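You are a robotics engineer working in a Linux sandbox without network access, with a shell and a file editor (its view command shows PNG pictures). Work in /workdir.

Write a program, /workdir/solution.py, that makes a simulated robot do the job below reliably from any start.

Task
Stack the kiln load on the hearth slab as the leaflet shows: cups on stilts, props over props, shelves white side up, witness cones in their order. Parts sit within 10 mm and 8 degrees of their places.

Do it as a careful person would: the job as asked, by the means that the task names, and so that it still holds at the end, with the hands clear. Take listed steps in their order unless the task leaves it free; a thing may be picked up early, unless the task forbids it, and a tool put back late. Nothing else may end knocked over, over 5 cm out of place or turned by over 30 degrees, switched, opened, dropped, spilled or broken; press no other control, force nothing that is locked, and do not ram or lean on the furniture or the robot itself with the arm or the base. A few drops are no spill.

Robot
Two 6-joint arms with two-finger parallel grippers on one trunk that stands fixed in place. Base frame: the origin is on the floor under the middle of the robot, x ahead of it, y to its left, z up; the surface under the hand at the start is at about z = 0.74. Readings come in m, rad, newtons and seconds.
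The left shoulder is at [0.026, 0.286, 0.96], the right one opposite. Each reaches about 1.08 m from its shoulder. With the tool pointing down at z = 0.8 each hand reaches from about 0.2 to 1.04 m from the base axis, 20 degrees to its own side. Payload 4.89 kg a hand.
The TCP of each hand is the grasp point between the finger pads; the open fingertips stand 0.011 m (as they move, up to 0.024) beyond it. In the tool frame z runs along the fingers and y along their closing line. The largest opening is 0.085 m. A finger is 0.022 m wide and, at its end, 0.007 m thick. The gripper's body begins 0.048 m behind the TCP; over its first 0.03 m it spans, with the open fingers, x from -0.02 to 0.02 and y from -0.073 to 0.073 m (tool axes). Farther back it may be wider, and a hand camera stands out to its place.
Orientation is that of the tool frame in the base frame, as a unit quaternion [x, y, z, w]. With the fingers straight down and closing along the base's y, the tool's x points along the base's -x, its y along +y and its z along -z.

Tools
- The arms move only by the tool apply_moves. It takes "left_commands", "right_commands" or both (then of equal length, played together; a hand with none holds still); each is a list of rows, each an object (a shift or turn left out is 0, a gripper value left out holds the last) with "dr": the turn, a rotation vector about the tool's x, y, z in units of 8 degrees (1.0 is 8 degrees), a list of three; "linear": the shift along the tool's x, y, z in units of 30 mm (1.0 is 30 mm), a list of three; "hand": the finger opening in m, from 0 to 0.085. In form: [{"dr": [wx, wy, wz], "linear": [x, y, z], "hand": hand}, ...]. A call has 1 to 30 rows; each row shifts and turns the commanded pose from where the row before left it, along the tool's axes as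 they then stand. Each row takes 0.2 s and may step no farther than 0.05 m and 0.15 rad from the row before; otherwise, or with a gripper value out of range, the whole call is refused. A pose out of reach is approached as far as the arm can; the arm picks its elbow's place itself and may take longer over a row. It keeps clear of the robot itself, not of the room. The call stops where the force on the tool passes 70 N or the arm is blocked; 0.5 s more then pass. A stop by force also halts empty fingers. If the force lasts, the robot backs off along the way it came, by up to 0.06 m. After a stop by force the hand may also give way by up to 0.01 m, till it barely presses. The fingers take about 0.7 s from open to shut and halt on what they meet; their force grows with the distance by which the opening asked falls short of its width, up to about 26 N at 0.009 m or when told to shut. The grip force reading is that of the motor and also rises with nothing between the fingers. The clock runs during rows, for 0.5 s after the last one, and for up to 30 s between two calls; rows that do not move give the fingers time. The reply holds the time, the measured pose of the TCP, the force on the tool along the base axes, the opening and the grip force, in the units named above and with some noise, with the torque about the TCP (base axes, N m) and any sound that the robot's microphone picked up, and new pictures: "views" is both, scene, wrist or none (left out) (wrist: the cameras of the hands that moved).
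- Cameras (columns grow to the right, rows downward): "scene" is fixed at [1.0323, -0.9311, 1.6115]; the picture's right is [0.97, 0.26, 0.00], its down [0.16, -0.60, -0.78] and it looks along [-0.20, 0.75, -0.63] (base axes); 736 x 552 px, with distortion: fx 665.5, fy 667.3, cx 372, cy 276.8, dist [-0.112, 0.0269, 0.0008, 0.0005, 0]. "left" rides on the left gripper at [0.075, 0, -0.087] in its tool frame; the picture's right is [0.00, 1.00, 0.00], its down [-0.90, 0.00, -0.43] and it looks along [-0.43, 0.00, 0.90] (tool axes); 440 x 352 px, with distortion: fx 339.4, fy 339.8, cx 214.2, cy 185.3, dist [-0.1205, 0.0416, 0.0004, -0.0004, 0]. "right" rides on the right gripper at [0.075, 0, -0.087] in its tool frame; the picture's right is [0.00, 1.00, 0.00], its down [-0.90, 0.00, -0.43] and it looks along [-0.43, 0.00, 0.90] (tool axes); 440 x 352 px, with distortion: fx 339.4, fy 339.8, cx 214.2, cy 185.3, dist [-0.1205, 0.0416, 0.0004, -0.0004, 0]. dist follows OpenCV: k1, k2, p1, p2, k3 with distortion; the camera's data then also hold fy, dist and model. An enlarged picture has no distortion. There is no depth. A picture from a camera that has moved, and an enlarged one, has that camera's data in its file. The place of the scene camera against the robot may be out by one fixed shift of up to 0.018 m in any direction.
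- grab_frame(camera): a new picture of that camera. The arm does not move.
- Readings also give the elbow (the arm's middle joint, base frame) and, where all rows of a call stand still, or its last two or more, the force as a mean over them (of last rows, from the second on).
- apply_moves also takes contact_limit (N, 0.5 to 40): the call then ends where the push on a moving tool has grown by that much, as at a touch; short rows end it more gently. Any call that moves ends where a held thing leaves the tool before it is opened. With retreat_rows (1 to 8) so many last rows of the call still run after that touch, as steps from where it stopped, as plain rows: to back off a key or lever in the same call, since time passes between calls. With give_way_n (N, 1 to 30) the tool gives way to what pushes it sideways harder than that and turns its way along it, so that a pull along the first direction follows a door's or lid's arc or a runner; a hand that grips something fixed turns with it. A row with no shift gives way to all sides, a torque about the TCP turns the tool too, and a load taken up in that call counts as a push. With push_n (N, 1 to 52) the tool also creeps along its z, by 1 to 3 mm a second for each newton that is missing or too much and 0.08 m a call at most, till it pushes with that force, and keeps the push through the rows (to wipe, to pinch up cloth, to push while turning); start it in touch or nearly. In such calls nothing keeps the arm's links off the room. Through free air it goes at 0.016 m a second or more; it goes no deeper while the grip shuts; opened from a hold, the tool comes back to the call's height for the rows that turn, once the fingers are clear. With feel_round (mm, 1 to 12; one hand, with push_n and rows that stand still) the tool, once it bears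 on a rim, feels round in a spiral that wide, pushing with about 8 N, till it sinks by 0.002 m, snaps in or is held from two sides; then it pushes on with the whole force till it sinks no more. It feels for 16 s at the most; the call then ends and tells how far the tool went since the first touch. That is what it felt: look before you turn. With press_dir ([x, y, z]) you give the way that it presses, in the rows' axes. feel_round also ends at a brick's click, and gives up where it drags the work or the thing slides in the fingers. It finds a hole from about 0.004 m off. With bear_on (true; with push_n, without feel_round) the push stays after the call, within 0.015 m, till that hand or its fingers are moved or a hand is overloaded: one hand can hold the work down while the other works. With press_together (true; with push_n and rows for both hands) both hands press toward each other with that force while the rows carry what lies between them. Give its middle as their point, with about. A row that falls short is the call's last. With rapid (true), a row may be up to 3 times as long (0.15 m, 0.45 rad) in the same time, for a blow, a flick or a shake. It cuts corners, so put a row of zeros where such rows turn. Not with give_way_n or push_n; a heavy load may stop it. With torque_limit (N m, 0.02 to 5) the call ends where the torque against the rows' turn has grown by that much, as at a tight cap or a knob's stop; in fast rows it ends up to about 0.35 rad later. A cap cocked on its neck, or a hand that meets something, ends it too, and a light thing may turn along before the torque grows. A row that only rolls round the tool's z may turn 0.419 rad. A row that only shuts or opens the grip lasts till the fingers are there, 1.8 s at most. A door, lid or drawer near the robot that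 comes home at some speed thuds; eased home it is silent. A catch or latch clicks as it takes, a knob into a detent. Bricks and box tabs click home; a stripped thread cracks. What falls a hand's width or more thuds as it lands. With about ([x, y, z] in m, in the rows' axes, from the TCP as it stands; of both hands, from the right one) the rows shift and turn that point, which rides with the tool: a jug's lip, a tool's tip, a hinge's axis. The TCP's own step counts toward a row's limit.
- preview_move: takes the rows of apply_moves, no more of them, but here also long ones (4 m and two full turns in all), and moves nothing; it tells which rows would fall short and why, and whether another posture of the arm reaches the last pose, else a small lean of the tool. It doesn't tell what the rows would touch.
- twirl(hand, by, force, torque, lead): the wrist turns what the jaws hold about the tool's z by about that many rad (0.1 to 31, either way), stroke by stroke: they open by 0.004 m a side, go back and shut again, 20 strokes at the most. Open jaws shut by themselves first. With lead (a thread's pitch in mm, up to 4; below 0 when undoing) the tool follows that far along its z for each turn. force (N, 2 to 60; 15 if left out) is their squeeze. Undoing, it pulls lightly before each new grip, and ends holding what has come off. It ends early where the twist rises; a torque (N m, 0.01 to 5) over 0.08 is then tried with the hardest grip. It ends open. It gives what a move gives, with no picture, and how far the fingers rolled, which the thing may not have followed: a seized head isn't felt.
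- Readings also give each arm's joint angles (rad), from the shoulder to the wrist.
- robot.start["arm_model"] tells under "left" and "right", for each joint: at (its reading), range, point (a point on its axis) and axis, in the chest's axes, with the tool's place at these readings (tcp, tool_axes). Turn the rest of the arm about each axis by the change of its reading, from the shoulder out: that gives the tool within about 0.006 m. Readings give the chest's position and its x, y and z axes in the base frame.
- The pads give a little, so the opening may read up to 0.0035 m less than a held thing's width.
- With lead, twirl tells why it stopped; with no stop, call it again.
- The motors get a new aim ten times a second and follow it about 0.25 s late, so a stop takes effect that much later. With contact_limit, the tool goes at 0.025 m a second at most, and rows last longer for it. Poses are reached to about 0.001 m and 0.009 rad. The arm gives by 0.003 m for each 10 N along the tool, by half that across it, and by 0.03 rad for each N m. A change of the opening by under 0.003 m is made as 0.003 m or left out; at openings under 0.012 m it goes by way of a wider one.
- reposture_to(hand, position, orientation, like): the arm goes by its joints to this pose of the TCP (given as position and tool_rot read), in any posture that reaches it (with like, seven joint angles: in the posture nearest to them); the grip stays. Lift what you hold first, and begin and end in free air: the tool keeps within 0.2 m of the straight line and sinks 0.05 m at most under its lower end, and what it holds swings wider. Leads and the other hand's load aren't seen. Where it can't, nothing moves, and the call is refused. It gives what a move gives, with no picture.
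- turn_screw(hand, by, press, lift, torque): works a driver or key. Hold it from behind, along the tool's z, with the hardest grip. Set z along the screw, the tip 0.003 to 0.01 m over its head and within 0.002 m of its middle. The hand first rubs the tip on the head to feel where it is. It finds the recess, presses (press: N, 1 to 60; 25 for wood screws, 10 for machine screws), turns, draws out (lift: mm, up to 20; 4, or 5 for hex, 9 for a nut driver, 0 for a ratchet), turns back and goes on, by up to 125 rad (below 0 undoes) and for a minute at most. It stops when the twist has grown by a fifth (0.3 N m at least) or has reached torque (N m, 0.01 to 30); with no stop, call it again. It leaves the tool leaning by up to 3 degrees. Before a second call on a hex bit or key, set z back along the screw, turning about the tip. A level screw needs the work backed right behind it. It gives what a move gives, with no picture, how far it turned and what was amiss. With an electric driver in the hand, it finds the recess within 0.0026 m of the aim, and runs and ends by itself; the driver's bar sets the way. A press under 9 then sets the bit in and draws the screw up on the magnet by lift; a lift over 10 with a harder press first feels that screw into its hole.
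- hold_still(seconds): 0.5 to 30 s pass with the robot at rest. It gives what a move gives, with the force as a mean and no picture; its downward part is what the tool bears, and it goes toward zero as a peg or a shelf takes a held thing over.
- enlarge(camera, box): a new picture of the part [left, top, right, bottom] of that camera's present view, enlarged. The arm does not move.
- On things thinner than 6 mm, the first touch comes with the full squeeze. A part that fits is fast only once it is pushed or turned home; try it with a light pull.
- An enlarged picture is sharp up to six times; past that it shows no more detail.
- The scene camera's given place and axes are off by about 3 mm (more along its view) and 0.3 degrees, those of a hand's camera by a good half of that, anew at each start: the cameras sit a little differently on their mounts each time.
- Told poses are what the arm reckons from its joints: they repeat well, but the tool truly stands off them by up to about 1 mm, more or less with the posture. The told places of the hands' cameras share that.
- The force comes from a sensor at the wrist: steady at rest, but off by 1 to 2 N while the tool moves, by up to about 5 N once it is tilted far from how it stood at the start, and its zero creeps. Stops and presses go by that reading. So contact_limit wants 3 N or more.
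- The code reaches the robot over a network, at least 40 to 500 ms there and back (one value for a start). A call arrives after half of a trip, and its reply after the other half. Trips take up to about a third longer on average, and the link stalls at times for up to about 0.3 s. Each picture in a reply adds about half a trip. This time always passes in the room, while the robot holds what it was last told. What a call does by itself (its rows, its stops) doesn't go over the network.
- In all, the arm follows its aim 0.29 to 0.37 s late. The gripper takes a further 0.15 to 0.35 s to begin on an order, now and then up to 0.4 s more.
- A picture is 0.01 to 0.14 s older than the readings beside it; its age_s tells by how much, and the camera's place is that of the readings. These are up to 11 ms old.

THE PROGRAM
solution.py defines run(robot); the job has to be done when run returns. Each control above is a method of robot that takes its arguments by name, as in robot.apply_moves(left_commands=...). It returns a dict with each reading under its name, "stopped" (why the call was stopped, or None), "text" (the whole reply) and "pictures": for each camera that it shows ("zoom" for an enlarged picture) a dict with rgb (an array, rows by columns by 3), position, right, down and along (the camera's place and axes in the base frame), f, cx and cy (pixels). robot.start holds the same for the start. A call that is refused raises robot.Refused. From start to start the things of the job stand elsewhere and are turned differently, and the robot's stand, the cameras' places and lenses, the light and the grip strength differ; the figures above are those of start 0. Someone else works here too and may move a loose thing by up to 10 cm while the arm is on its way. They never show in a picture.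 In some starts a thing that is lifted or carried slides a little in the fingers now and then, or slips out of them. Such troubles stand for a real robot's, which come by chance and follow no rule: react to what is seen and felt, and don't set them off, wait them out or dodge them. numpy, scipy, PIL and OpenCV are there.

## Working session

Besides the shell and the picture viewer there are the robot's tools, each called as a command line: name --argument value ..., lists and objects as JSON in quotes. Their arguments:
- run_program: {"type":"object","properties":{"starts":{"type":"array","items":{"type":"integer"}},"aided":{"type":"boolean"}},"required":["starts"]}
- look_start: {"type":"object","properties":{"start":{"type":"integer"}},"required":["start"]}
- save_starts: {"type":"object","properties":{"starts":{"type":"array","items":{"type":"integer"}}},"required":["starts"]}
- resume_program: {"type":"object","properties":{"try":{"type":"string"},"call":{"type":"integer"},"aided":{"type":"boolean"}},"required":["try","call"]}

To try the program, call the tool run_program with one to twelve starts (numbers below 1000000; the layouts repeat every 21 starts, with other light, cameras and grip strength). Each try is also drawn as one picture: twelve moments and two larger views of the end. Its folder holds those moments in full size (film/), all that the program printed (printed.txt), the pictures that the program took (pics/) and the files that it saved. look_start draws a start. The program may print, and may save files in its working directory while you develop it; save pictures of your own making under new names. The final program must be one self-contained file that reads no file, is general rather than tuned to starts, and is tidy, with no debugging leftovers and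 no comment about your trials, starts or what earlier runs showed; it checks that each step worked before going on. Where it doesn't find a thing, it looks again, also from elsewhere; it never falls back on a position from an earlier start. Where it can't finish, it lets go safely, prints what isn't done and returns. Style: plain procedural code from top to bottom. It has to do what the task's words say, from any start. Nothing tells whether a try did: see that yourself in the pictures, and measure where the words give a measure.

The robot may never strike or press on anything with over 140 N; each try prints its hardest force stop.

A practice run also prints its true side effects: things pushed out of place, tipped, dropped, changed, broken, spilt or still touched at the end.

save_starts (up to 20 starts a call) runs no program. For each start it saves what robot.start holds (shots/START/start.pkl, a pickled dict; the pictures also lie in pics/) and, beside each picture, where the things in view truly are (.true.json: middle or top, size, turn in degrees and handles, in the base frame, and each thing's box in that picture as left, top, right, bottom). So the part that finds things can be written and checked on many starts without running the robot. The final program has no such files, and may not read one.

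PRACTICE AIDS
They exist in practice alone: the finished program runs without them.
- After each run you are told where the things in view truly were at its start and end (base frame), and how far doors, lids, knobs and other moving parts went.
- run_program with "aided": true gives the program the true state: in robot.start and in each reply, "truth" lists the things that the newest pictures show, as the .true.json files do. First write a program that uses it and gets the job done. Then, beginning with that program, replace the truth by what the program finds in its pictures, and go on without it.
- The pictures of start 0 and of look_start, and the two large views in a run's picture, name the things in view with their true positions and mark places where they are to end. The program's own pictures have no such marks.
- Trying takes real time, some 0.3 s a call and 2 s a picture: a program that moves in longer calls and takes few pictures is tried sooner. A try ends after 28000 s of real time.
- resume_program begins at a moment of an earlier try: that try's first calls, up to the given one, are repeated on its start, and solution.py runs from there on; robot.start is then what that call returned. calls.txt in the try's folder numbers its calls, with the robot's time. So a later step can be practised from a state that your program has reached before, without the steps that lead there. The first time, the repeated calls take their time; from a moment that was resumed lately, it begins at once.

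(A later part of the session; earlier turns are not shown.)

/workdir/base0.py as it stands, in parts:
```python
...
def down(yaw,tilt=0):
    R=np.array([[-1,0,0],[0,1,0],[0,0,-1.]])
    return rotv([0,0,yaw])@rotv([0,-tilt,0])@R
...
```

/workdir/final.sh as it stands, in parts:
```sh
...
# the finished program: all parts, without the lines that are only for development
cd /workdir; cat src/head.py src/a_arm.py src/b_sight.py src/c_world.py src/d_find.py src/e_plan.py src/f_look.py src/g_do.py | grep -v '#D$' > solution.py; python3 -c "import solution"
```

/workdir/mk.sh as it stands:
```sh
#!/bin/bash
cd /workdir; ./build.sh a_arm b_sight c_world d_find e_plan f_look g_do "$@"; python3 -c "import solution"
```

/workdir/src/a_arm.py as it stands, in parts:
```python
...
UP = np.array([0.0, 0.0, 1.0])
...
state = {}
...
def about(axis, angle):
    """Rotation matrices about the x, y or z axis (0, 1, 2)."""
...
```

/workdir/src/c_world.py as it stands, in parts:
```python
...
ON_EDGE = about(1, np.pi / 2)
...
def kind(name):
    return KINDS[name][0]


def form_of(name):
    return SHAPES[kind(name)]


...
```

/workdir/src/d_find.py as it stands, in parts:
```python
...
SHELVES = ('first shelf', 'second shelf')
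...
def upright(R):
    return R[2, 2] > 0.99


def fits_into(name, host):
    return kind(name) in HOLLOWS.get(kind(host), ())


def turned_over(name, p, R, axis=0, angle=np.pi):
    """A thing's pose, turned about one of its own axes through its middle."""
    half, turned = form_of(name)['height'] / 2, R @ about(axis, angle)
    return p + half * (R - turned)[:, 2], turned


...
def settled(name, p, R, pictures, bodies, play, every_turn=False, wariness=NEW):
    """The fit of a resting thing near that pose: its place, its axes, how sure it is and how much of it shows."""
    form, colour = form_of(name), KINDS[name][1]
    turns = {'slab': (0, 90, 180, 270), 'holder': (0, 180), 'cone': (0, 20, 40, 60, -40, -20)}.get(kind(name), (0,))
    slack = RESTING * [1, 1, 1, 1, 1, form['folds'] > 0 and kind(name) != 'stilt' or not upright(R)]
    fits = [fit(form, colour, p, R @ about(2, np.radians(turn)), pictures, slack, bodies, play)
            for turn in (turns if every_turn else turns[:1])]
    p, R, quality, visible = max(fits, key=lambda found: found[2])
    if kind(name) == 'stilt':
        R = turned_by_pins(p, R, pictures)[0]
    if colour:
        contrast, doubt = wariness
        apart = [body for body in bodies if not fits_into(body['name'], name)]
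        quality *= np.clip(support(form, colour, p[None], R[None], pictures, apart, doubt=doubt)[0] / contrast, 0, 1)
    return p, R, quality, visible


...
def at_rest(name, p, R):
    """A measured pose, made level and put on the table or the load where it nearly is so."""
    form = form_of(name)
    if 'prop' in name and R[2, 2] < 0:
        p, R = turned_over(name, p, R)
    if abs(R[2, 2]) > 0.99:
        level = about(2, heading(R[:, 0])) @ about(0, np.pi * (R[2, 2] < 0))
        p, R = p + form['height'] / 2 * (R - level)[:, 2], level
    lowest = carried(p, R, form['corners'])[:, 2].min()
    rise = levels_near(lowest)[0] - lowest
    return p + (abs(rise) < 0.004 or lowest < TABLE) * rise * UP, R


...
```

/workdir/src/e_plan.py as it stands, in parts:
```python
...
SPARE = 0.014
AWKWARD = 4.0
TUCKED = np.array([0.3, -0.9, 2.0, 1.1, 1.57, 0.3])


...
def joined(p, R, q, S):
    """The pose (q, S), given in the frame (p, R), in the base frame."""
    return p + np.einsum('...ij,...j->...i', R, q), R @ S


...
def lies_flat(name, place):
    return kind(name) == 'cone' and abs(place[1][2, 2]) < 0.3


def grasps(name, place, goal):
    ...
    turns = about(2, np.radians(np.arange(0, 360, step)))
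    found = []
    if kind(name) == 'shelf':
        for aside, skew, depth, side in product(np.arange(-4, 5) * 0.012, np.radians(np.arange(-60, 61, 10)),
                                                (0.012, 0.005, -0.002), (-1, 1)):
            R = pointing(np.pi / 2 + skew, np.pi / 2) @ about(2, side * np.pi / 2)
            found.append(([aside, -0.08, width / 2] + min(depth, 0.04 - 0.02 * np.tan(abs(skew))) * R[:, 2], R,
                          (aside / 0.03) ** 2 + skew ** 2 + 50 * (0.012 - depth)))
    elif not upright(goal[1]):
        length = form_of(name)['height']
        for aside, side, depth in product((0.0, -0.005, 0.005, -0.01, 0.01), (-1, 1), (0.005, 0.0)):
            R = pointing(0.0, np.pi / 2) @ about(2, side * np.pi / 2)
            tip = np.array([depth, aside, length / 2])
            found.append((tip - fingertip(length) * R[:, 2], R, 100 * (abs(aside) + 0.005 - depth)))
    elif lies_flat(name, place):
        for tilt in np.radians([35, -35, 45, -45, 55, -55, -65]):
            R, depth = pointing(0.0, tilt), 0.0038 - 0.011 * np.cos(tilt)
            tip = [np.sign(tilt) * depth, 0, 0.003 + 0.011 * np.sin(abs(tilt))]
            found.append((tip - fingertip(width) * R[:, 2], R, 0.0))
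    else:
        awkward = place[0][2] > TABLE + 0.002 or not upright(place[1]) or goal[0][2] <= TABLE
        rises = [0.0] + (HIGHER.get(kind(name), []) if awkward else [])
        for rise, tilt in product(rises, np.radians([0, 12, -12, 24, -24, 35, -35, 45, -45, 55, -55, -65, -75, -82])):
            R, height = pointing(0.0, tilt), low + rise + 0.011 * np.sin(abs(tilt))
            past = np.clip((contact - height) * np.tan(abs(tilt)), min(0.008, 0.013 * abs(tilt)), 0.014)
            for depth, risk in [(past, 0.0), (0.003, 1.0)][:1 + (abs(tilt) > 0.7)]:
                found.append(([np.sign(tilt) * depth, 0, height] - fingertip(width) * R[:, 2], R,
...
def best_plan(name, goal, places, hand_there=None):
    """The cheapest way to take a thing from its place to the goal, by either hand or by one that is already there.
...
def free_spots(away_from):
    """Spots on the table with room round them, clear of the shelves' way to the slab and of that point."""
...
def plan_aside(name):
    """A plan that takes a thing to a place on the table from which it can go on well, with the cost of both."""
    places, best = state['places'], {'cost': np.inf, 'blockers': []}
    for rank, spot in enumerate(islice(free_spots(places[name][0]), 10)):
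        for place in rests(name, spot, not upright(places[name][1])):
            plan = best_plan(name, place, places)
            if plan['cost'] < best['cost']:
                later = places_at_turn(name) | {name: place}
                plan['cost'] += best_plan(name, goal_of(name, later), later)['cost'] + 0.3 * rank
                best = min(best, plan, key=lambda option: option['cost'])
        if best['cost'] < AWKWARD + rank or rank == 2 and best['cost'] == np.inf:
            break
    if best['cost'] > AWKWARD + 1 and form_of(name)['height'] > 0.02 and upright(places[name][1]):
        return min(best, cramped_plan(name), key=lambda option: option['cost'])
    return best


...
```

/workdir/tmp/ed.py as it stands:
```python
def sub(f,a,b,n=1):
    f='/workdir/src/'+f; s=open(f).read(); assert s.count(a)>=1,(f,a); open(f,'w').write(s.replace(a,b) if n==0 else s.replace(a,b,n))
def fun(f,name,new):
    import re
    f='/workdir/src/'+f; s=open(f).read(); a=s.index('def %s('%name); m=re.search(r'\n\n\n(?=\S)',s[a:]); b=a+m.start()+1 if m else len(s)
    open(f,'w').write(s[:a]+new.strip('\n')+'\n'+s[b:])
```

```bash
cd /workdir; cat src/b_sight.py
```

```text
# ---------------------------------------------------------------- shapes

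def ring(radius, z, n=36, at=(0.0, 0.0)):
    """A regular polygon, anticlockwise from above, with a corner toward +y."""
    angle = np.pi / 2 + 2 * np.pi * np.arange(n) / n
    return np.stack([at[0] + radius * np.cos(angle), at[1] + radius * np.sin(angle), np.full(n, z)], -1)


def oblong(x, y, z):
    return np.array([[x, y, z], [-x, y, z], [-x, -y, z], [x, -y, z]])


def shape(levels, marks=(), folds=0):
    """A convex body on z = 0, the outlines on its faces, and how many turns of it look alike (0: all)."""
    corners = np.concatenate(levels)
    height, radius = corners[:, 2].max(), np.hypot(corners[:, 0], corners[:, 1]).max()
    return {'corners': corners, 'marks': list(marks), 'folds': folds,
            'rough': np.concatenate([level[::max(1, len(level) // 12)] for level in (levels[0], levels[-1])]),
            'height': height, 'radius': radius, 'size': max(radius, height / 2)}


def block_shape(x, y, height, marks=(), folds=1):
    low, high = oblong(x, y, 0), oblong(x, y, height)
    faces = [high, low[::-1]] + [np.array([low[i - 1], low[i], high[i], high[i - 1]]) for i in range(4)]
    return shape([low, high], faces + list(marks), folds)


def prop_shape(height):
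    return shape([ring(0.0122, 0), ring(0.013, 0.001), ring(0.013, height - 0.001), ring(0.0122, height)],
                 [ring(0.0126, height), ring(0.006, height), ring(0.0126, 0)[::-1], ring(0.006, 0)[::-1]])


PROP_SPOTS = [(0.0, 0.0605), (-0.06, -0.06), (0.06, -0.06)]
STILT_SPOTS = [(-0.0435, 0.0075), (0.0435, 0.0075)]
SOCKETS = [(-0.027, 0.0), (0.0, 0.0), (0.027, 0.0)]
CONE_FOOT, CONE_TOP, SOCKET, SOCKET_DEPTH = 0.00924, 0.0048, 0.0103, 0.0095
PINS = ring(0.0136, 0.011, 3)
SHAPES = {
    'slab': block_shape(0.09, 0.09, 0.03, [ring(0.0146, 0.03, at=spot) for spot in PROP_SPOTS]),
    'stilt': shape([ring(0.017, 0), ring(0.017, 0.009)], [ring(0.017, 0.009)], 3),
    'cup': shape([ring(0.0205, 0), ring(0.0223, 0.005), ring(0.0237, 0.012), ring(0.0247, 0.025),
                  ring(0.0247, 0.0405), ring(0.0237, 0.042)], [ring(0.0214, 0.041)]),
    'tall prop': prop_shape(0.065),
    'short prop': prop_shape(0.05),
    'shelf': block_shape(0.08, 0.08, 0.009, folds=4),
    'holder': block_shape(0.043, 0.0135, 0.0125, [ring(SOCKET, 0.0125, 3, spot) for spot in SOCKETS]),
    'cone': shape([ring(CONE_FOOT, 0, 3), ring(CONE_FOOT, 0.0095, 3), ring(CONE_TOP, 0.0398, 3)],
                  [ring(CONE_TOP, 0.0398, 3)], 3),
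    'dish': shape([ring(0.0226, 0), ring(0.0268, 0.006), ring(0.0285, 0.013), ring(0.0292, 0.0198),
                   ring(0.0282, 0.0213)], [ring(0.0258, 0.0203)]),
    'rack': block_shape(0.056, 0.0625, 0.044, folds=2),
    'leaflet': block_shape(0.21, 0.15, 0.002),
}
RACK_SLOTS = [np.array([x, 0.0, 0.086]) for x in (-0.024, 0.024)]
SHAPES['rack']['pieces'] = [(block_shape(0.0045, 0.08, 0.001), 'sand', slot + 0.079 * UP) for slot in RACK_SLOTS]

# Hue (degrees), saturation and brightness, each from and to, once the table is made a plain grey of 1,
# and the usual hue and saturation.
COLOURS = {
    'terracotta': (8, 29, 0.25, 9, 0, 9, 23, 0.53), 'tan': (29, 44, 0.3, 9, 0, 9, 35, 0.42),
    'yellow': (42, 68, 0.3, 9, 0, 9, 49, 0.58), 'green': (80, 170, 0.14, 9, 0, 9, 130, 0.22),
    'blue': (195, 232, 0.25, 9, 0, 9, 216, 0.38), 'purple': (240, 295, 0.17, 9, 0, 9, 261, 0.44),
    'pink': (315, 367, 0.17, 9, 0, 9, 346, 0.38), 'cream': (22, 58, 0.11, 0.44, 1.1, 9, 37, 0.26),
    'sand': (22, 58, 0.2, 0.6, 1.15, 9, 37, 0.35), 'white': (0, 360, -9, 0.16, 1.2, 9, 0, 0),
    'paper': (0, 360, -9, 0.25, 1.2, 9, 0, 0), 'black': (0, 360, -9, 9, -9, 0.5, 0, 0),
    'grey': (0, 360, -9, 0.38, 0.4, 1.45, 0, 0),
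}


# ---------------------------------------------------------------- pictures

def project(picture, points):
    local = (points - picture['eye']) @ picture['axes']
    return picture['f'] * local[..., :2] / np.maximum(local[..., 2:], 0.005) + picture['centre']


def on_level(picture, pixels, z):
    """Where the rays through these pixels meet the height z."""
    flat = (np.asarray(pixels, float) - picture['centre']) / picture['f']
    rays = np.concatenate([flat, np.ones_like(flat[..., :1])], -1) @ picture['axes'].T
    return picture['eye'] + rays * ((z - picture['eye'][2]) / np.minimum(rays[..., 2], -1e-3))[..., None]


def sampled(image, pixels):
    count = pixels.size // 2
    flat = np.zeros((count // 256 + 1, 256, 2), np.float32)
    flat.reshape(-1, 2)[:count] = np.clip(pixels, -9999, 9999).reshape(-1, 2)
    values = cv2.remap(image, flat, None, cv2.INTER_LINEAR, borderMode=cv2.BORDER_CONSTANT)
    return values.reshape(-1, *image.shape[2:])[:count].reshape(pixels.shape[:-1] + image.shape[2:])


def paint(mask, picture, points, value, grow=0):
    """Fills the outline of a convex body."""
    hull = cv2.convexHull(np.round(np.clip(project(picture, points), -9999, 9999) * 8).astype(np.int32))
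    cv2.fillConvexPoly(mask, hull, value, shift=3)
    if grow >= 1:
        cv2.polylines(mask, [hull], True, value, min(200, 2 * int(grow)), shift=3)


def paint_balls(mask, picture, centres, radii, value):
    depths = (centres - picture['eye']) @ picture['axes'][:, 2]
    for pixel, radius, depth in zip(project(picture, centres), radii, depths):
        if depth > radius + 0.005 and np.abs(pixel).max() < 9999:
            cv2.circle(mask, (int(pixel[0]), int(pixel[1])), int(picture['f'] * radius / depth) + 1, value, -1)


def finger_ends(width):
    """The corners of the two fingers' ends (tool frame)."""
    tip = fingertip(width)
    side = [(0.0, tip), (0.0075, tip), (0.0135, tip - 0.008), (0.0135, tip - 0.04), (0.0, tip - 0.04)]
    return [np.array([[x, s * (width / 2 + y), z] for x in (-0.011, 0.011) for y, z in side]) for s in (-1, 1)]


def hide_robot(picture):
    for hand in HANDS:
        p, R = pose(hand)
        balls = gripper_balls(opening(hand))[42:]
        if hand == picture['camera']:
            balls = balls[balls[:, 2] > -0.066]
        else:
            paint_balls(picture['free'], picture, *forward(hand, joints(hand))[2:], 0)
        paint_balls(picture['free'], picture, carried(p, R, balls[:, :3]), balls[:, 3] + 0.002, 0)
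        for corners in finger_ends(opening(hand)):
            points = carried(p, R, corners)
            depth = ((points - picture['eye']) @ picture['axes'][:, 2]).min()
            if depth > 0.02:
                paint(picture['free'], picture, points, 0, 0.002 * picture['f'] / depth)


def table_colour(picture):
    """The colour of the bare table in a picture, or None where too little of it shows."""
    pixels = np.stack(np.mgrid[:picture['free'].shape[1]:4, :picture['free'].shape[0]:4], -1)
    points = on_level(picture, pixels, TABLE)
    rgb = sampled(picture['rgb'], pixels)
    bare = (sampled(picture['free'], pixels) > 0) & on_table(points) & (rgb.min(-1) > 0.6 * rgb.max(-1))
    rgb = rgb[bare & ~hidden(picture['eye'], points + 0.001 * UP, thing_bodies())]
    if len(rgb) < 300:
        return None
    grey = rgb.mean(1)
    return np.median(rgb[np.abs(grey / np.percentile(grey, 40) - 1) < 0.15], axis=0)


def remount(picture):
    """Corrects the told place of a picture's camera by what is known of its mount."""
    tool, mount = picture['tool'][1], state['mount'][picture['camera']]
    picture['eye'] = picture['told'][0] + tool @ mount[:3]
    picture['axes'] = turn_matrix(tool @ mount[3:]) @ picture['told'][1]


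def prepared(raw, camera):
    """A picture without distortion, with the mask of what the robot itself leaves free."""
    rgb = raw['rgb'].astype(np.float32)
    inside = np.ones(rgb.shape[:2], np.uint8)
    centre = np.array([raw['cx'], raw['cy']], float)
    whole = raw.get('dist') is not None and np.any(raw['dist'])
    if whole:
        lens = np.array([[raw['f'], 0, raw['cx']], [0, raw.get('fy', raw['f']), raw['cy']], [0, 0, 1]])
        centre += BORDER
        plain = np.array([[raw['f'], 0, centre[0]], [0, raw['f'], centre[1]], [0, 0, 1]])
        size = (rgb.shape[1] + 2 * BORDER, rgb.shape[0] + 2 * BORDER)
        maps = cv2.initUndistortRectifyMap(lens, np.array(raw['dist']), None, plain, size, cv2.CV_32FC1)
        rgb = np.clip(cv2.remap(rgb, *maps, cv2.INTER_CUBIC, borderMode=cv2.BORDER_REPLICATE), 0, 255)
        inside = cv2.remap(inside, *maps, cv2.INTER_NEAREST)
    picture = {'camera': camera, 'rgb': rgb, 'f': float(raw['f']), 'centre': centre, 'tool': pose(camera),
               'told': (np.array(raw['position']), np.array([raw['right'], raw['down'], raw['along']]).T),
               'inside': inside, 'free': inside.copy(), 'maps': {}}
    remount(picture)
    hide_robot(picture)
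    grey = table_colour(picture) if whole else None
    if grey is not None:
        state['grey'][camera] = grey
    if whole:
        state['lens'][camera] = {key: picture[key] for key in ('eye', 'axes', 'f', 'centre', 'tool')}
    smooth = cv2.GaussianBlur(rgb, (0, 0), 0.6)
    picture['plain'], picture['burnt'] = smooth / np.float32(state['grey'][camera]), smooth > 247
    log = np.log(rgb + 25)
    light = log.mean(-1, keepdims=True)
    picture['tones'] = cv2.GaussianBlur(np.concatenate([light, 1.5 * (log - light)], -1), (0, 0), 0.7)
    return picture


def shades(picture, colour):
    """Each pixel's hue, saturation and brightness. Burnt-out channels are guessed as if it had that colour."""
    plain = picture['plain'].copy()
    some = picture['burnt'].any(-1)
    seen, burnt = plain[some], picture['burnt'][some]
    usual = cv2.cvtColor(np.float32([[[*COLOURS[colour][6:], 1]]]), cv2.COLOR_HSV2RGB)[0]
    count = burnt.sum(1, keepdims=True)
    light = (seen * ~burnt).sum(1, keepdims=True) / ((usual * ~burnt).sum(1, keepdims=True) + 1e-9)
    guess = np.maximum(seen * (0.85 + 0.15 * count), np.where(light < 2.2, light * usual, 0))
    plain[some] = np.where(count == 3, 2.0, np.where(burnt, guess, seen))
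    return np.moveaxis(cv2.cvtColor(plain, cv2.COLOR_RGB2HSV), -1, 0)


def colour_map(picture, colour):
    """How well each pixel has the colour, from 0 to 1."""
    if colour == 'print' and colour not in picture['maps']:
        def closed(image, size):
            return cv2.morphologyEx(image, cv2.MORPH_CLOSE, np.ones((size, size), np.uint8))
        paper = colour_map(picture, 'paper')
        light = picture['tones'][..., 0]
        ink = np.clip((closed(light, 7) - light) / 0.06 - 0.5, 0, 1) * closed(paper, 15)
        ink = closed(np.clip(8 * cv2.blur(ink, (9, 9)) - 0.6, 0, 1), 41)
        ink = np.maximum(ink, cv2.dilate(ink, np.ones((13, 13), np.uint8)) * paper)
        picture['maps'][colour] = cv2.blur(ink, (9, 9))
    if colour not in picture['maps']:
        def band(x, low, high, soft):
            return np.clip(np.minimum(x - low, high - x) / soft + 0.5, 0, 1)
        first, last, dull, rich, dark, bright = COLOURS[colour][:6]
        hue, saturation, value = shades(picture, colour)
        found = band(saturation, dull, rich, 0.08) * band(value, dark, bright, 0.2)
        if last - first < 360:
            found *= band(wrap(hue - (first + last) / 2, 360), (first - last) / 2, (last - first) / 2, 4)
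        picture['maps'][colour] = found.astype(np.float32)
    return picture['maps'][colour]


def hidden(eye, points, bodies):
    """Which points have one of the bodies, taken as a box, between them and the eye."""
    covered = np.zeros(points.shape[:-1], bool)
    for body in bodies:
        start, rays = (eye - body['centre']) @ body['R'], (points - eye) @ body['R'] + 1e-9
        half = body['half'] * ([0.9, 0.9, 1] if body['round'] else 1)
        a, b = (-half - start) / rays, (half - start) / rays
        enter, leave = np.minimum(a, b).max(-1), np.maximum(a, b).min(-1)
        covered |= (enter < leave) & (enter < 0.99) & (leave > 0)
    return covered


# ---------------------------------------------------------------- finding shapes by their colour

COMPASS = ring(1, 0, 16)[:, :2]


def likeness(form, colour, p, R, picture, bodies, blur):
    """For poses of a shape: how much more of the colour lies within its outline than round it, and how much shows."""
    corners = carried(p, R, form['rough'])
    pixels = project(picture, corners)
    middle = pixels.mean(-2, keepdims=True)
    rim = np.take_along_axis(pixels, (pixels @ COMPASS.T).argmax(-2)[..., None], -2)
    sides, n = np.roll(rim, -1, -2) - rim, 3 if form['radius'] < 0.1 else 7
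    spokes = np.concatenate([rim + share * sides for share in (np.arange(n) + 0.5) / n], -2) - middle
    lengths = np.tile(np.linalg.norm(sides, axis=-1), n) + 1e-3
    normals = np.concatenate([sides] * n, -2)[..., ::-1] * [1, -1] / lengths[..., None]
    inner = middle + spokes * (1 - blur) - 0.7 * normals
    outer = middle + spokes * (1 + blur) + 2 * normals
    weights = lengths / lengths.sum(-1, keepdims=True) * sampled(picture['free'], inner)
    image = colour_map(picture, colour)
    around = np.where(sampled(picture['free'], outer) > 0, sampled(image, outer), 0.25)
    found = 0.65 * sampled(image, inner) + 0.35 * sampled(image, middle + spokes * 0.5) - 0.8 * around
    shown = weights.sum(-1)
    probes = (corners[..., ::max(1, corners.shape[-2] // 8), :] * 2 + corners.mean(-2, keepdims=True)) / 3
    return (found * weights).sum(-1) / (shown + 1e-6), shown * (1 - hidden(picture['eye'], probes, bodies).mean(-1))


def support(form, colour, p, R, pictures, bodies, blur=0.1, doubt=0.3):
    """The likeness over all the pictures, with that of any pieces that go with the shape. Doubt lowers it for
    poses that no picture shows well."""
    total, weight = 0.0, doubt
    for picture in pictures:
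        found, shown = likeness(form, colour, p, R, picture, bodies, blur)
        total, weight = total + found * shown ** 3, weight + shown ** 3
    pieces = [support(piece, tint, p + R @ at, R, pictures, bodies, 6 * blur - 0.1)
              for piece, tint, at in form.get('pieces', ())]
    return np.mean([total / weight] + pieces, axis=0)


def likeliest(form, colour, middles, R, freedom, pictures, bodies, most):
    """Improves guesses at a shape's middle and axes by trial, as far as they are free to shift and turn."""
    middle, size, tries = form['rough'].mean(0), form['size'], 16 * np.count_nonzero(freedom)
    for reach in (0.3, 0.25, 0.2, 0.15, 0.1, 0.07, 0.05, 0.03, 0.02, 0.0):
        scores = support(form, colour, middles - R @ middle, R, pictures, bodies, min(0.2, 0.03 + reach))
        best = []
        while len(best) < most + 40 * reach and scores.max() > -9:
            k = scores.argmax()
            best.append((middles[k], R[k], scores[k]))
            scores[np.linalg.norm(middles - middles[k], axis=1) < 0.4 * size + 0.007] = -9
        count = len(best) * tries
        jolts = chance.normal(0, reach, (count, 6)) * freedom * chance.uniform(0, 1.3, (count, 6))
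        jolts[::tries] = 0
        middles = np.repeat([guess[0] for guess in best], tries, axis=0) + size * jolts[:, :3]
        R = turn_matrix(jolts[:, 3:]) @ np.repeat([guess[1] for guess in best], tries, axis=0)
    return [(at - axes @ middle, axes) for at, axes, score in best if score > 0.1]


def coloured(picture, colour):
    return np.argwhere(colour_map(picture, colour) * picture['free'] > 0.6)[:, ::-1]


def search(form, colour, pictures, bodies, most=6, lean=np.eye(3), turns=(-np.pi, np.pi)):
    """The likeliest poses of a shape that rests on the table, leaning like that."""
    heights = (form['rough'] @ lean.T)[:, 2]
    level = TABLE + heights.mean() - heights.min()
    spots = np.concatenate([on_level(picture, coloured(picture, colour), level)[:, :2] for picture in pictures])
    spots = np.unique(np.round(spots[on_table(spots)] / 0.005), axis=0) * 0.005
    if len(spots) == 0:
        return []
    count = min(6000, 6 * len(spots))
    middles = np.c_[chance.permutation(spots)[np.arange(count) % len(spots)], np.full(count, level)]
    R = about(2, chance.uniform(*turns, count)) @ lean
    return likeliest(form, colour, middles, R, [0.8, 0.8, 0, 0, 0, np.ptp(turns) / 3], pictures, bodies, most)


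def search_anyhow(form, colour, pictures, bodies, most=5):
    """The likeliest poses of a shape that may lie anyhow, on the table or on other things."""
    spots = np.concatenate([on_level(picture, pixels, TABLE + height) for picture in pictures
                            for pixels in [chance.permutation(coloured(picture, colour))[:6000]]
                            for height in np.arange(0.004, 0.2, 0.007)])
    spots = np.unique(np.round(spots[on_table(spots)] / 0.005), axis=0) * 0.005
    for body in bodies:
        spots = spots[distance(body, spots) > 0.002]
    if len(spots) == 0:
        return []
    total, views = 0.0, 0.6
    for picture in pictures:
        pixels, image = project(picture, spots), colour_map(picture, colour)
        reach = 1.3 * form['size'] * picture['f'] / np.linalg.norm(spots - picture['eye'], axis=1)
        around = sampled(image, pixels[:, None] + reach[:, None, None] * COMPASS[::2]).mean(1)
        shown = sampled(picture['free'], pixels) * ~hidden(picture['eye'], spots, bodies)
        total, views = total + shown * (sampled(image, pixels) - 0.6 * around), views + shown
    middles = np.repeat(spots[np.argsort(-total / views)[:600]], 16, axis=0)
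    R = Rotation.from_quat(chance.normal(size=(len(middles), 4))).as_matrix()
    R[::8] = about(2, chance.uniform(-np.pi, np.pi, len(R) // 8))
    return likeliest(form, colour, middles, R, [0.6, 0.6, 0.6, 1.5, 1.5, 1.5], pictures, bodies, most)


# ---------------------------------------------------------------- fitting shapes to edges

def edge_points(form, p, R, picture):
    """Points (the body's frame) on the edges that show, their normals in the picture, and which are outline."""
    corners = form['corners']
    pixels = project(picture, carried(p, R, corners))
    loops = [corners[cv2.convexHull(pixels.astype(np.float32), returnPoints=False)[:, 0]]]
    eye = (picture['eye'] - p) @ R
    loops += [loop for loop in form['marks']
              if unit(eye - loop[0]) @ unit(np.cross(loop[1] - loop[0], loop[2] - loop[1])) > 0.2]
    spacing = max(2.5, min(np.ptp(pixels, axis=0).max(), 440) / 40)
    points, normals, outer = [], [], []
    for k, loop in enumerate(loops):
        loop = np.concatenate([loop, loop[:1]])
        path = project(picture, carried(p, R, loop))
        steps = np.diff(path, axis=0)
        lengths = np.maximum(np.linalg.norm(steps, axis=1), 1e-6)
        covered = np.r_[0, np.cumsum(lengths)]
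        n = int(np.clip(covered[-1] / spacing, 6, 600))
        along = (np.arange(n) + 0.5) * covered[-1] / n
        i = np.searchsorted(covered, along) - 1
        depths = np.maximum((carried(p, R, loop) - picture['eye']) @ picture['axes'][:, 2], 0.005)
        share = (along - covered[i]) / lengths[i]
        share = share * depths[i] / (share * depths[i] + (1 - share) * depths[i + 1])
        points.append(loop[i] + share[:, None] * (loop[i + 1] - loop[i]))
        turning = np.sign(np.sum(path[:-1, 0] * path[1:, 1] - path[1:, 0] * path[:-1, 1]))
        normals.append(turning * steps[i, ::-1] * [1, -1] / lengths[i, None])
        outer.append(np.full(n, k == 0))
    return np.concatenate(points), np.concatenate(normals), np.concatenate(outer)


def edge_offsets(picture, pixels, normals, spread, outer, colour):
    """How far along each normal the nearest clear edge lies, how clear it is (0 to 1), and which points show."""
    reach = int(2.5 * spread) + 2
    offsets = np.arange(-reach, reach + 1.0)
    lines = pixels[:, None] + offsets[:, None] * normals[:, None]
    tangents = normals[:, None, ::-1] * [1, -1]
    tones = sum(sampled(picture['tones'], lines + k * tangents) for k in (-1, 0, 1)) / 3
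    free = sampled(picture['free'], lines)
    slope = np.linalg.norm(tones[:, 2:] - tones[:, :-2], axis=-1) / 2
    peak = (slope[:, 1:-1] >= slope[:, :-2]) & (slope[:, 1:-1] >= slope[:, 2:]) & (free[:, :-4] * free[:, 4:] > 0)
    clear = slope[:, 1:-1] ** 2 / (slope[:, 1:-1] ** 2 + 0.04 ** 2) * peak
    liked = clear * np.exp(-0.5 * (offsets[2:-2] / spread) ** 2)
    if colour in COLOURS:
        has = sampled(colour_map(picture, colour), lines)
        liked *= np.where(outer[:, None], 0.15 + np.clip(has[:, :-4] - has[:, 4:], 0, 1), 1)
    i, j = np.arange(len(pixels)), liked.argmax(1)
    before, here, after = slope[i, j], slope[i, j + 1], slope[i, j + 2]
    found = offsets[j + 2] + np.clip(0.5 * (after - before) / (2 * here - before - after + 1e-9), -0.5, 0.5)
    return found, clear[i, j], free[:, reach - 2:reach + 3].min(1) > 0


def edge_errors(form, colour, p, R, picture, bodies, play):
    """For a shape that is off by about the play: points on its edges, how a shift of each changes its error
    in the picture, these errors, their weights, how well each point lies on an edge, and which points show."""
    points, normals, outer = edge_points(form, p, R, picture)
    points = carried(p, R, points)
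    pixels = project(picture, points)
    depth = np.maximum((points - picture['eye']) @ picture['axes'][:, 2], 0.005)
    spread = np.clip(play * picture['f'] / np.median(depth), 1.2, 40)
    found, clear, shown = edge_offsets(picture, pixels, normals, spread, outer, colour)
    shown &= ~hidden(picture['eye'], points, bodies)
    lean = -np.sum(normals * (pixels - picture['centre']), axis=1)
    push = np.c_[picture['f'] * normals, lean] @ picture['axes'].T / depth[:, None]
    weight = clear * shown / (1 + (found / spread) ** 2) ** 2 / spread ** 2 * min(1, 60 / (shown.sum() + 1))
    near = max(1.5, 0.0003 * picture['f'] / np.median(depth))
    return points, push, found, weight, clear * shown * np.exp(-0.5 * (found / near) ** 2), shown


NARROWING = np.array([1, 1, 0.7, 0.5, 0.35, 0.25, 0.15, 0.1, 0.05, 0.05])


def fit(form, colour, p, R, pictures, slack, bodies=(), play=0.003, frame=np.eye(3)):
    """Moves a shape, which is off by about the play, onto its edges in the pictures.

    slack: how far it may shift along, and turn about, the axes of the frame. Also gives the share of
    its visible edges that were found, and the largest share of its edges that a picture shows.
    """
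    p0, R0 = p, R
    stiffness = 1 / np.maximum(slack, 1e-6) ** 2
    for blur in play * NARROWING:
        H = np.diag(stiffness)
        g = -stiffness * np.r_[(p - p0) @ frame, turn_vector(R @ R0.T) @ frame]
        good, seen, visible = 0.0, 0, 0.0
        for picture in pictures:
            points, push, found, weight, hits, shown = edge_errors(form, colour, p, R, picture, bodies, blur)
            J = np.c_[push @ frame, np.cross(points - p, push) @ frame]
            H, g = H + J.T @ (J * weight[:, None]), g + J.T @ (found * weight)
            good, seen, visible = good + hits.sum(), seen + shown.sum(), max(visible, shown.mean())
        step = np.linalg.solve(H, g)
        p, R = p + frame @ step[:3], turn_matrix(frame @ step[3:]) @ R
    return p, R, good / max(seen, 1), visible
```

```bash
cd /workdir; cat src/z_dev.py res.sh; cat tmp/ed.py; cat runs/057_start300/printed.txt; cat runs/057_start300/calls.txt | tail -80
```

```text
import pickle, time, copy, traceback, zlib, base64
RESUME = None
import sys
DROP, DROP_SHARE, DROPPED, LUCK = (), 0.5, [], np.random.default_rng()
np.set_printoptions(precision=1, suppress=True, linewidth=200)
LOG = []


class Proxy:
    def __init__(self, robot):
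        self.robot, self.start, self.Refused = robot, robot.start, robot.Refused
        if not LOG:
            self.log(robot.start, 'start')

    def log(self, reply, name):
        LOG.append({k: (v if k != 'pictures' else sorted(v)) for k, v in reply.items() if k not in ('arm_model',)})
        LOG[-1]['call'] = name
        LOG[-1]['state'] = copy.deepcopy({k: v for k, v in state.items() if k not in ('robot', 'reply')})
        odd = [l for l in reply.get('text', '').split('\n') if 'leant' in l or 'sound' in l.lower() or 'heard' in l.lower()]
        if odd or reply.get('stopped') and 'as much as was asked' not in reply['stopped']:
            print('   !! call', len(LOG) - 1, reply.get('stopped'), odd)

    def __getattr__(self, name):
        def call(**k):
            hand = next((h for h in state.get('held', {}) if h + '_commands' in k), None)
            drop = False
            if DROP and hand and 'contact_limit' not in k and sys._getframe(2).f_code.co_name == 'follow':
                part, rows = state['held'][hand][0], k[hand + '_commands']
                if any(w in part for w in DROP) and part not in DROPPED and len(rows) > 6:
                    DROPPED.append(part)
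                    if LUCK.random() < DROP_SHARE:
                        drop, n = True, LUCK.integers(0, len(rows) - 1)
                        rows = rows[:n + 3]
                        rows[n] = dict(rows[n], hand=min(0.085, opening(hand) + 0.012))
                        k[hand + '_commands'] = rows
            reply = getattr(self.robot, name)(**k)
            if drop:
                reply = dict(reply, stopped='TEST DROP ' + part)
            self.log(reply, name)
            return reply
        return call


_run, _print = run, print


DBG = []


def print(*a):
    DBG.append(' '.join(['[%d]' % (len(LOG) - 1)] + [str(x) for x in a]))


def run(robot):
    try:
        if robot.start['t'] > 1 and RESUME:
            state.update(pickle.loads(zlib.decompress(base64.b64decode(RESUME))), robot=Proxy(robot))
            noted(robot.start)
            stack()
            finish()
        else:
            _run(Proxy(robot))
    except Exception:
        print('CRASH', traceback.format_exc())
    finally:
        try:
            Proxy(robot).grab_frame(camera='scene')
        except Exception:
            pass
        pickle.dump(LOG, open('log.pkl', 'wb'))
        print('cpu', round(time.process_time(), 1))
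        open('dbg.txt', 'w').write('\n'.join(DBG) + '\n')
        _print('\n'.join([l[:110] for l in DBG if ('Trouble' in l or 'CRASH' in l) and 'TEST' not in l][:4] + [DBG[-2][-200:]]))
#!/bin/bash
# res.sh run call : builds a solution that resumes with the state logged at that call
cd /workdir; ./mk.sh z_dev $3; python3 - "$@" <<'P'
import sys,pickle,zlib,base64,glob
d=glob.glob('/workdir/runs/%s*'%sys.argv[1])[0]; L=pickle.load(open(d+'/log.pkl','rb')); st=L[min(int(sys.argv[2])+1,len(L)-1)]['state']
st.setdefault('unknown',[]); st.setdefault('lost',{}); st.setdefault('riders',{}); st.setdefault('shunned',{'left':[],'right':[]}); st.setdefault('lens',{}); st.setdefault('table end',0.141)
s=open('solution.py').read().replace('RESUME = None','RESUME = %r'%base64.b64encode(zlib.compress(pickle.dumps(st,2))).decode())
open('solution.py','w').write(s); print(d,list(st['held']),len(st['places']))
P
def sub(f,a,b,n=1):
    f='/workdir/src/'+f; s=open(f).read(); assert s.count(a)>=1,(f,a); open(f,'w').write(s.replace(a,b) if n==0 else s.replace(a,b,n))
def fun(f,name,new):
    import re
    f='/workdir/src/'+f; s=open(f).read(); a=s.index('def %s('%name); m=re.search(r'\n\n\n(?=\S)',s[a:]); b=a+m.start()+1 if m else len(s)
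    open(f,'w').write(s[:a]+new.strip('\n')+'\n'+s[b:])
Trouble: a move was stopped: stopped in row 18 (right hand): the held thing left the tool; the commanded pose is now the measured one
Trouble: no hand can get at the second stilt
Trouble: no hand can get at the second stilt
Trouble: no hand can get at the second stilt
Trouble: no hand can get at the second stilt
Trouble: no hand can get at the second stilt
Trouble: no hand can get at the second stilt
Trouble: no hand can get at the second stilt
Not done: second stilt, blue cup, green cup, first tall prop, second tall prop, third tall prop, first shelf, holder, yellow cone, pink cone, purple cone, first short prop, second short prop, third short prop, second shelf, dish
1 1.7 s apply_moves
2 5.9 s apply_moves
3 7.9 s apply_moves
4 10.1 s apply_moves
5 12.4 s apply_moves
6 14.9 s apply_moves
7 17.3 s apply_moves
8 19.8 s apply_moves
9 22.5 s apply_moves
10 24.9 s apply_moves
11 37.2 s apply_moves
12 42.4 s apply_moves
13 46.1 s apply_moves
14 53.0 s apply_moves
15 55.1 s apply_moves
16 58.8 s apply_moves
17 64.9 s apply_moves
18 69.9 s apply_moves
19 73.6 s apply_moves
20 76.9 s apply_moves
21 83.7 s apply_moves
22 85.5 s apply_moves
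23 118.5 s apply_moves
24 118.8 s enlarge
25 120.7 s apply_moves
26 123.8 s apply_moves
27 126.1 s apply_moves
28 127.3 s apply_moves
29 130.8 s apply_moves
30 133.4 s apply_moves
31 135.8 s apply_moves
32 137.6 s apply_moves
33 139.9 s apply_moves
34 141.9 s apply_moves
35 142.2 s enlarge
36 146.4 s apply_moves
37 146.7 s enlarge
38 148.4 s apply_moves
39 151.3 s apply_moves
40 153.6 s apply_moves
41 155.0 s apply_moves
42 159.7 s apply_moves
43 162.7 s apply_moves
44 166.9 s apply_moves
45 170.2 s apply_moves
46 175.0 s apply_moves
47 190.6 s apply_moves
48 193.9 s apply_moves
49 199.2 s apply_moves
50 216.2 s apply_moves
51 219.5 s apply_moves
52 224.8 s apply_moves
53 242.3 s apply_moves
54 245.6 s apply_moves
55 250.9 s apply_moves
56 266.9 s apply_moves
57 270.2 s apply_moves
58 275.5 s apply_moves
59 290.7 s apply_moves
60 294.0 s apply_moves
61 299.2 s apply_moves
62 314.9 s apply_moves
63 318.2 s apply_moves
64 323.5 s apply_moves
65 343.8 s apply_moves
```

```bash
cd /workdir; cp -r src tmp/src_before_tip; python3 - <<'E'
exec(open('tmp/ed.py').read())
sub('d_find.py','''def fits_into(name, host):''','''def overturned(name, R):
    """Whether a small part that has a top and a bottom is upside down."""
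    return R[2, 2] < -0.5 and 'prop' not in name and name not in SHELVES


def fits_into(name, host):''')
sub('d_find.py','''    if kind(name) == 'stilt':
        R = turned_by_pins''','''    if kind(name) == 'stilt' and not overturned(name, R):
        R = turned_by_pins''')
sub('d_find.py','''    """A measured pose, made level and put on the table or the load where it nearly is so."""
    form = form_of(name)
    if 'prop' in name and R[2, 2] < 0:''','''    """A measured pose, made level and put on the table or the load where it nearly is so.
    Which side of a stilt is up shows only from close by."""
    form = form_of(name)
    if ('prop' in name or 'stilt' in name) and R[2, 2] < 0:''')
sub('e_plan.py','''    elif not upright(goal[1]):
        length''','''    elif 'prop' in name and not upright(goal[1]):
        length''')
sub('e_plan.py','''    if lies_flat(name, place):
        cost[:, np.abs((place[1] @ turns)[:, 2, 1]) > 0.09] = np.inf
''','''    if lies_flat(name, place):
        cost[:, np.abs((place[1] @ turns)[:, 2, 1]) > 0.09] = np.inf
    if overturned(name, place[1]):
        p, R = joined(*turned_over(name, np.zeros(3), np.eye(3)), p, R)
''')
fun('e_plan.py','rests','''
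def own_turns(name):
    return about(2, np.radians({0: [0], 3: [0, 40, 80]}.get(form_of(name)['folds'], [0, 180, 90, 270])))


def rests(name, spot, lying):
    """Poses for a thing at a spot on the table: standing, and for a prop that is lying, lying too."""
    form = form_of(name)
    laid = about(2, np.radians([15, 75, 135])) @ ON_EDGE if lying and 'prop' in name else []
    return ([(spot, R) for R in own_turns(name)]
            + [(spot + form['radius'] * UP - form['height'] / 2 * R[:, 2], R) for R in laid])


def tipped(name, lean, away_from):
    """Poses in which a thing touches a free spot on the table and leans by that many degrees."""
    for spot, bearing, turn in product(islice(free_spots(away_from), 3), range(15, 360, 60), own_turns(name)):
        R = about(2, np.radians(bearing)) @ about(1, np.radians(lean)) @ turn
        corners = form_of(name)['corners'] @ R.T
        yield spot - np.r_[corners.mean(0)[:2], corners[:, 2].min()], R


def plan_to_tip(name):
    """A plan that turns an overturned thing so far that it settles on its foot, or else on its side, when let go."""
    places = state['places']
    for lean in LEANS:
        plans = [best_plan(name, place, places) for place in tipped(name, lean, places[name][0])]
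        best = min(plans, key=lambda option: option['cost'], default={'cost': np.inf, 'blockers': []})
        if best['cost'] < 3 * AWKWARD:
            break
    return best
''')
sub('e_plan.py','''AWKWARD = 4.0
''','''AWKWARD = 4.0
LEANS = (40, 65, 90, 180)
''')
sub('e_plan.py','''    places, best = state['places'], {'cost': np.inf, 'blockers': []}
    for rank''','''    places, best = state['places'], {'cost': np.inf, 'blockers': []}
    if overturned(name, places[name][1]):
        return plan_to_tip(name)
    for rank''')
E
./mk.sh z_dev; cat vdev.py | head -60; ls runs | tail -30 | tr '\n' ' '
```

```text
import sys; sys.path.insert(0,'/workdir')
from dev import *
import solution as S
from scipy.spatial.transform import Rotation
MOUNT=np.array([[0,1,0],[-.9028,0,-.43],[-.43,0,.9028]]).T
def reset(): S.state.update(places={},clutter=[],grey={},mount={h:np.zeros(6) for h in S.HANDS},held={},lens={},unknown=[],lost={},riders={},shunned={h:[] for h in S.HANDS},**{'table end':0.141})
reset()
def pic(f,cam=None,opening=.085):
    r=load(f); c=cam or ('left' if 'left' in f else 'right')
    R=Rotation.from_matrix(np.array([r['right'],r['down'],r['along']]).T@MOUNT.T)
    o=S.other(c); q=np.array([0.3, -0.9, 2.0, 1.1, 1.57, 0.3]); po,Ro=S.forward(o,q)[:2]
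    S.state['reply']={c+'_position':r['position']-R.as_matrix()@S.CAMERA_PLACE,c+'_tool_rot':R.as_quat(),c+'_opening':opening,
       o+'_position':po,o+'_tool_rot':Rotation.from_matrix(Ro).as_quat(),o+'_opening':.085,o+'_joint angles':np.insert(q,2,0)}
    return S.prepared(r,c)
def logged(d,n,cam):
    """picture of call n in a recorded try"""
    L=pickle.load(open(d+'/log.pkl','rb')); S.state['reply']=L[n]
    f=glob.glob(f'{d}/pics/{n:03d}_*.png'); f=[x for x in f if cam in x or 'zoom' in x][0]
    return S.prepared(load(f),cam)
def draw(P,form,p,R,k=2,im=None,col=(0,255,255)):
    if im is None: im=cv2.resize(P['rgb'].astype(np.uint8),None,fx=k,fy=k,interpolation=cv2.INTER_CUBIC)
    pts,n,o=S.edge_points(form,p,R,P)
    for u,v in (S.project(P,S.carried(p,R,pts))+.5)*k-.5:
        if abs(u)<1e4 and abs(v)<1e4: cv2.circle(im,(int(round(u)),int(round(v))),1 if k>1.5 else 0,col,-1)
    return im
def overlay(P,k=1,places=None):
    im=None
    for n,(p,R) in (places or S.state['places']).items(): im=draw(P,S.form_of(n),p,R,k,im)
    for b in S.state['clutter']:
        uv=(S.project(P,S.carried(b['centre'],b['R'],S.oblong(*b['half'][:2],-b['half'][2])))+.5)*k
        if np.abs(uv).max()<3000: cv2.polylines(im,[uv.astype(np.int32)],True,(255,0,255),1)
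    return im
def yaw(R): return np.degrees(np.arctan2(R[1,0],R[0,0]))
def old_survey(s):
    d=glob.glob(f'/workdir/runs/0[01][09]_start{s}')[0]
    return [pic(f) for f in sorted(glob.glob(d+'/pics/*.png')) if 'scene' not in f and '000_' not in f]
TN={'slab':'hearth slab','tall prop':'tall kiln prop','short prop':'short kiln prop','stilt':'kiln stilt','cup':'chalky espresso cup','shelf':'kiln shelf','holder':'cone holder','cone':'witness cone'}
def terr(s,kind,p,R):
    c=p+R[:,2]*S.SHAPES[kind]['height']/2
    T=[t for t in truth(s) if t['name']==TN.get(kind)]
    if not T: return None
    t=min(T,key=lambda t:np.linalg.norm(c-t['centre'])); f=S.SHAPES[kind]['folds']
    y=yaw(R) if kind!='shelf' else np.degrees(S.heading(R[:,2]))
    return np.linalg.norm((c-t['centre'])[:2])*1000, (S.wrap(y-t['yaw'],360/(f if kind!='shelf' else 1)) if f else 0)
def recorded(d,upto=999):
    """all whole pictures of a recorded try, in order"""
    L=pickle.load(open(d+'/log.pkl','rb')); out=[]
    for n,r in enumerate(L[:upto]):
        for cam in r.get('pictures',[]):
            if cam in ('left','right'):
                S.state['reply']=r; out.append(S.prepared(load(f'{d}/pics/{n:03d}_{cam}'),cam))
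    return out
def survey(s):
    reset(); d=glob.glob(f'/workdir/runs/02[45]_start{s+21}')[0]
    L=pickle.load(open(d+'/log.pkl','rb')); F=sorted(glob.glob(d+'/pics/*_right.png'))[1:]; R=[r for r in L[1:] if r.get('pictures')]
    out=[]
    for f,r in zip(F,R): S.state['reply']=r; out.append(S.prepared(load(f),'right'))
    return out
class Run:
    """a recorded try: pictures by call number, with the program's state at that call"""
054_start277 054_start278 054_start279 054_start280 054_start281 055_start266 056_start265 056_start266 056_start282 056_start283 056_start284 056_start285 056_start286 056_start287 056_start288 056_start289 056_start290 056_start291 057_start300 057_start301 057_start302 057_start303 057_start304 057_start305 057_start306 057_start307 057_start308 057_start309 057_start310 057_start311 
```

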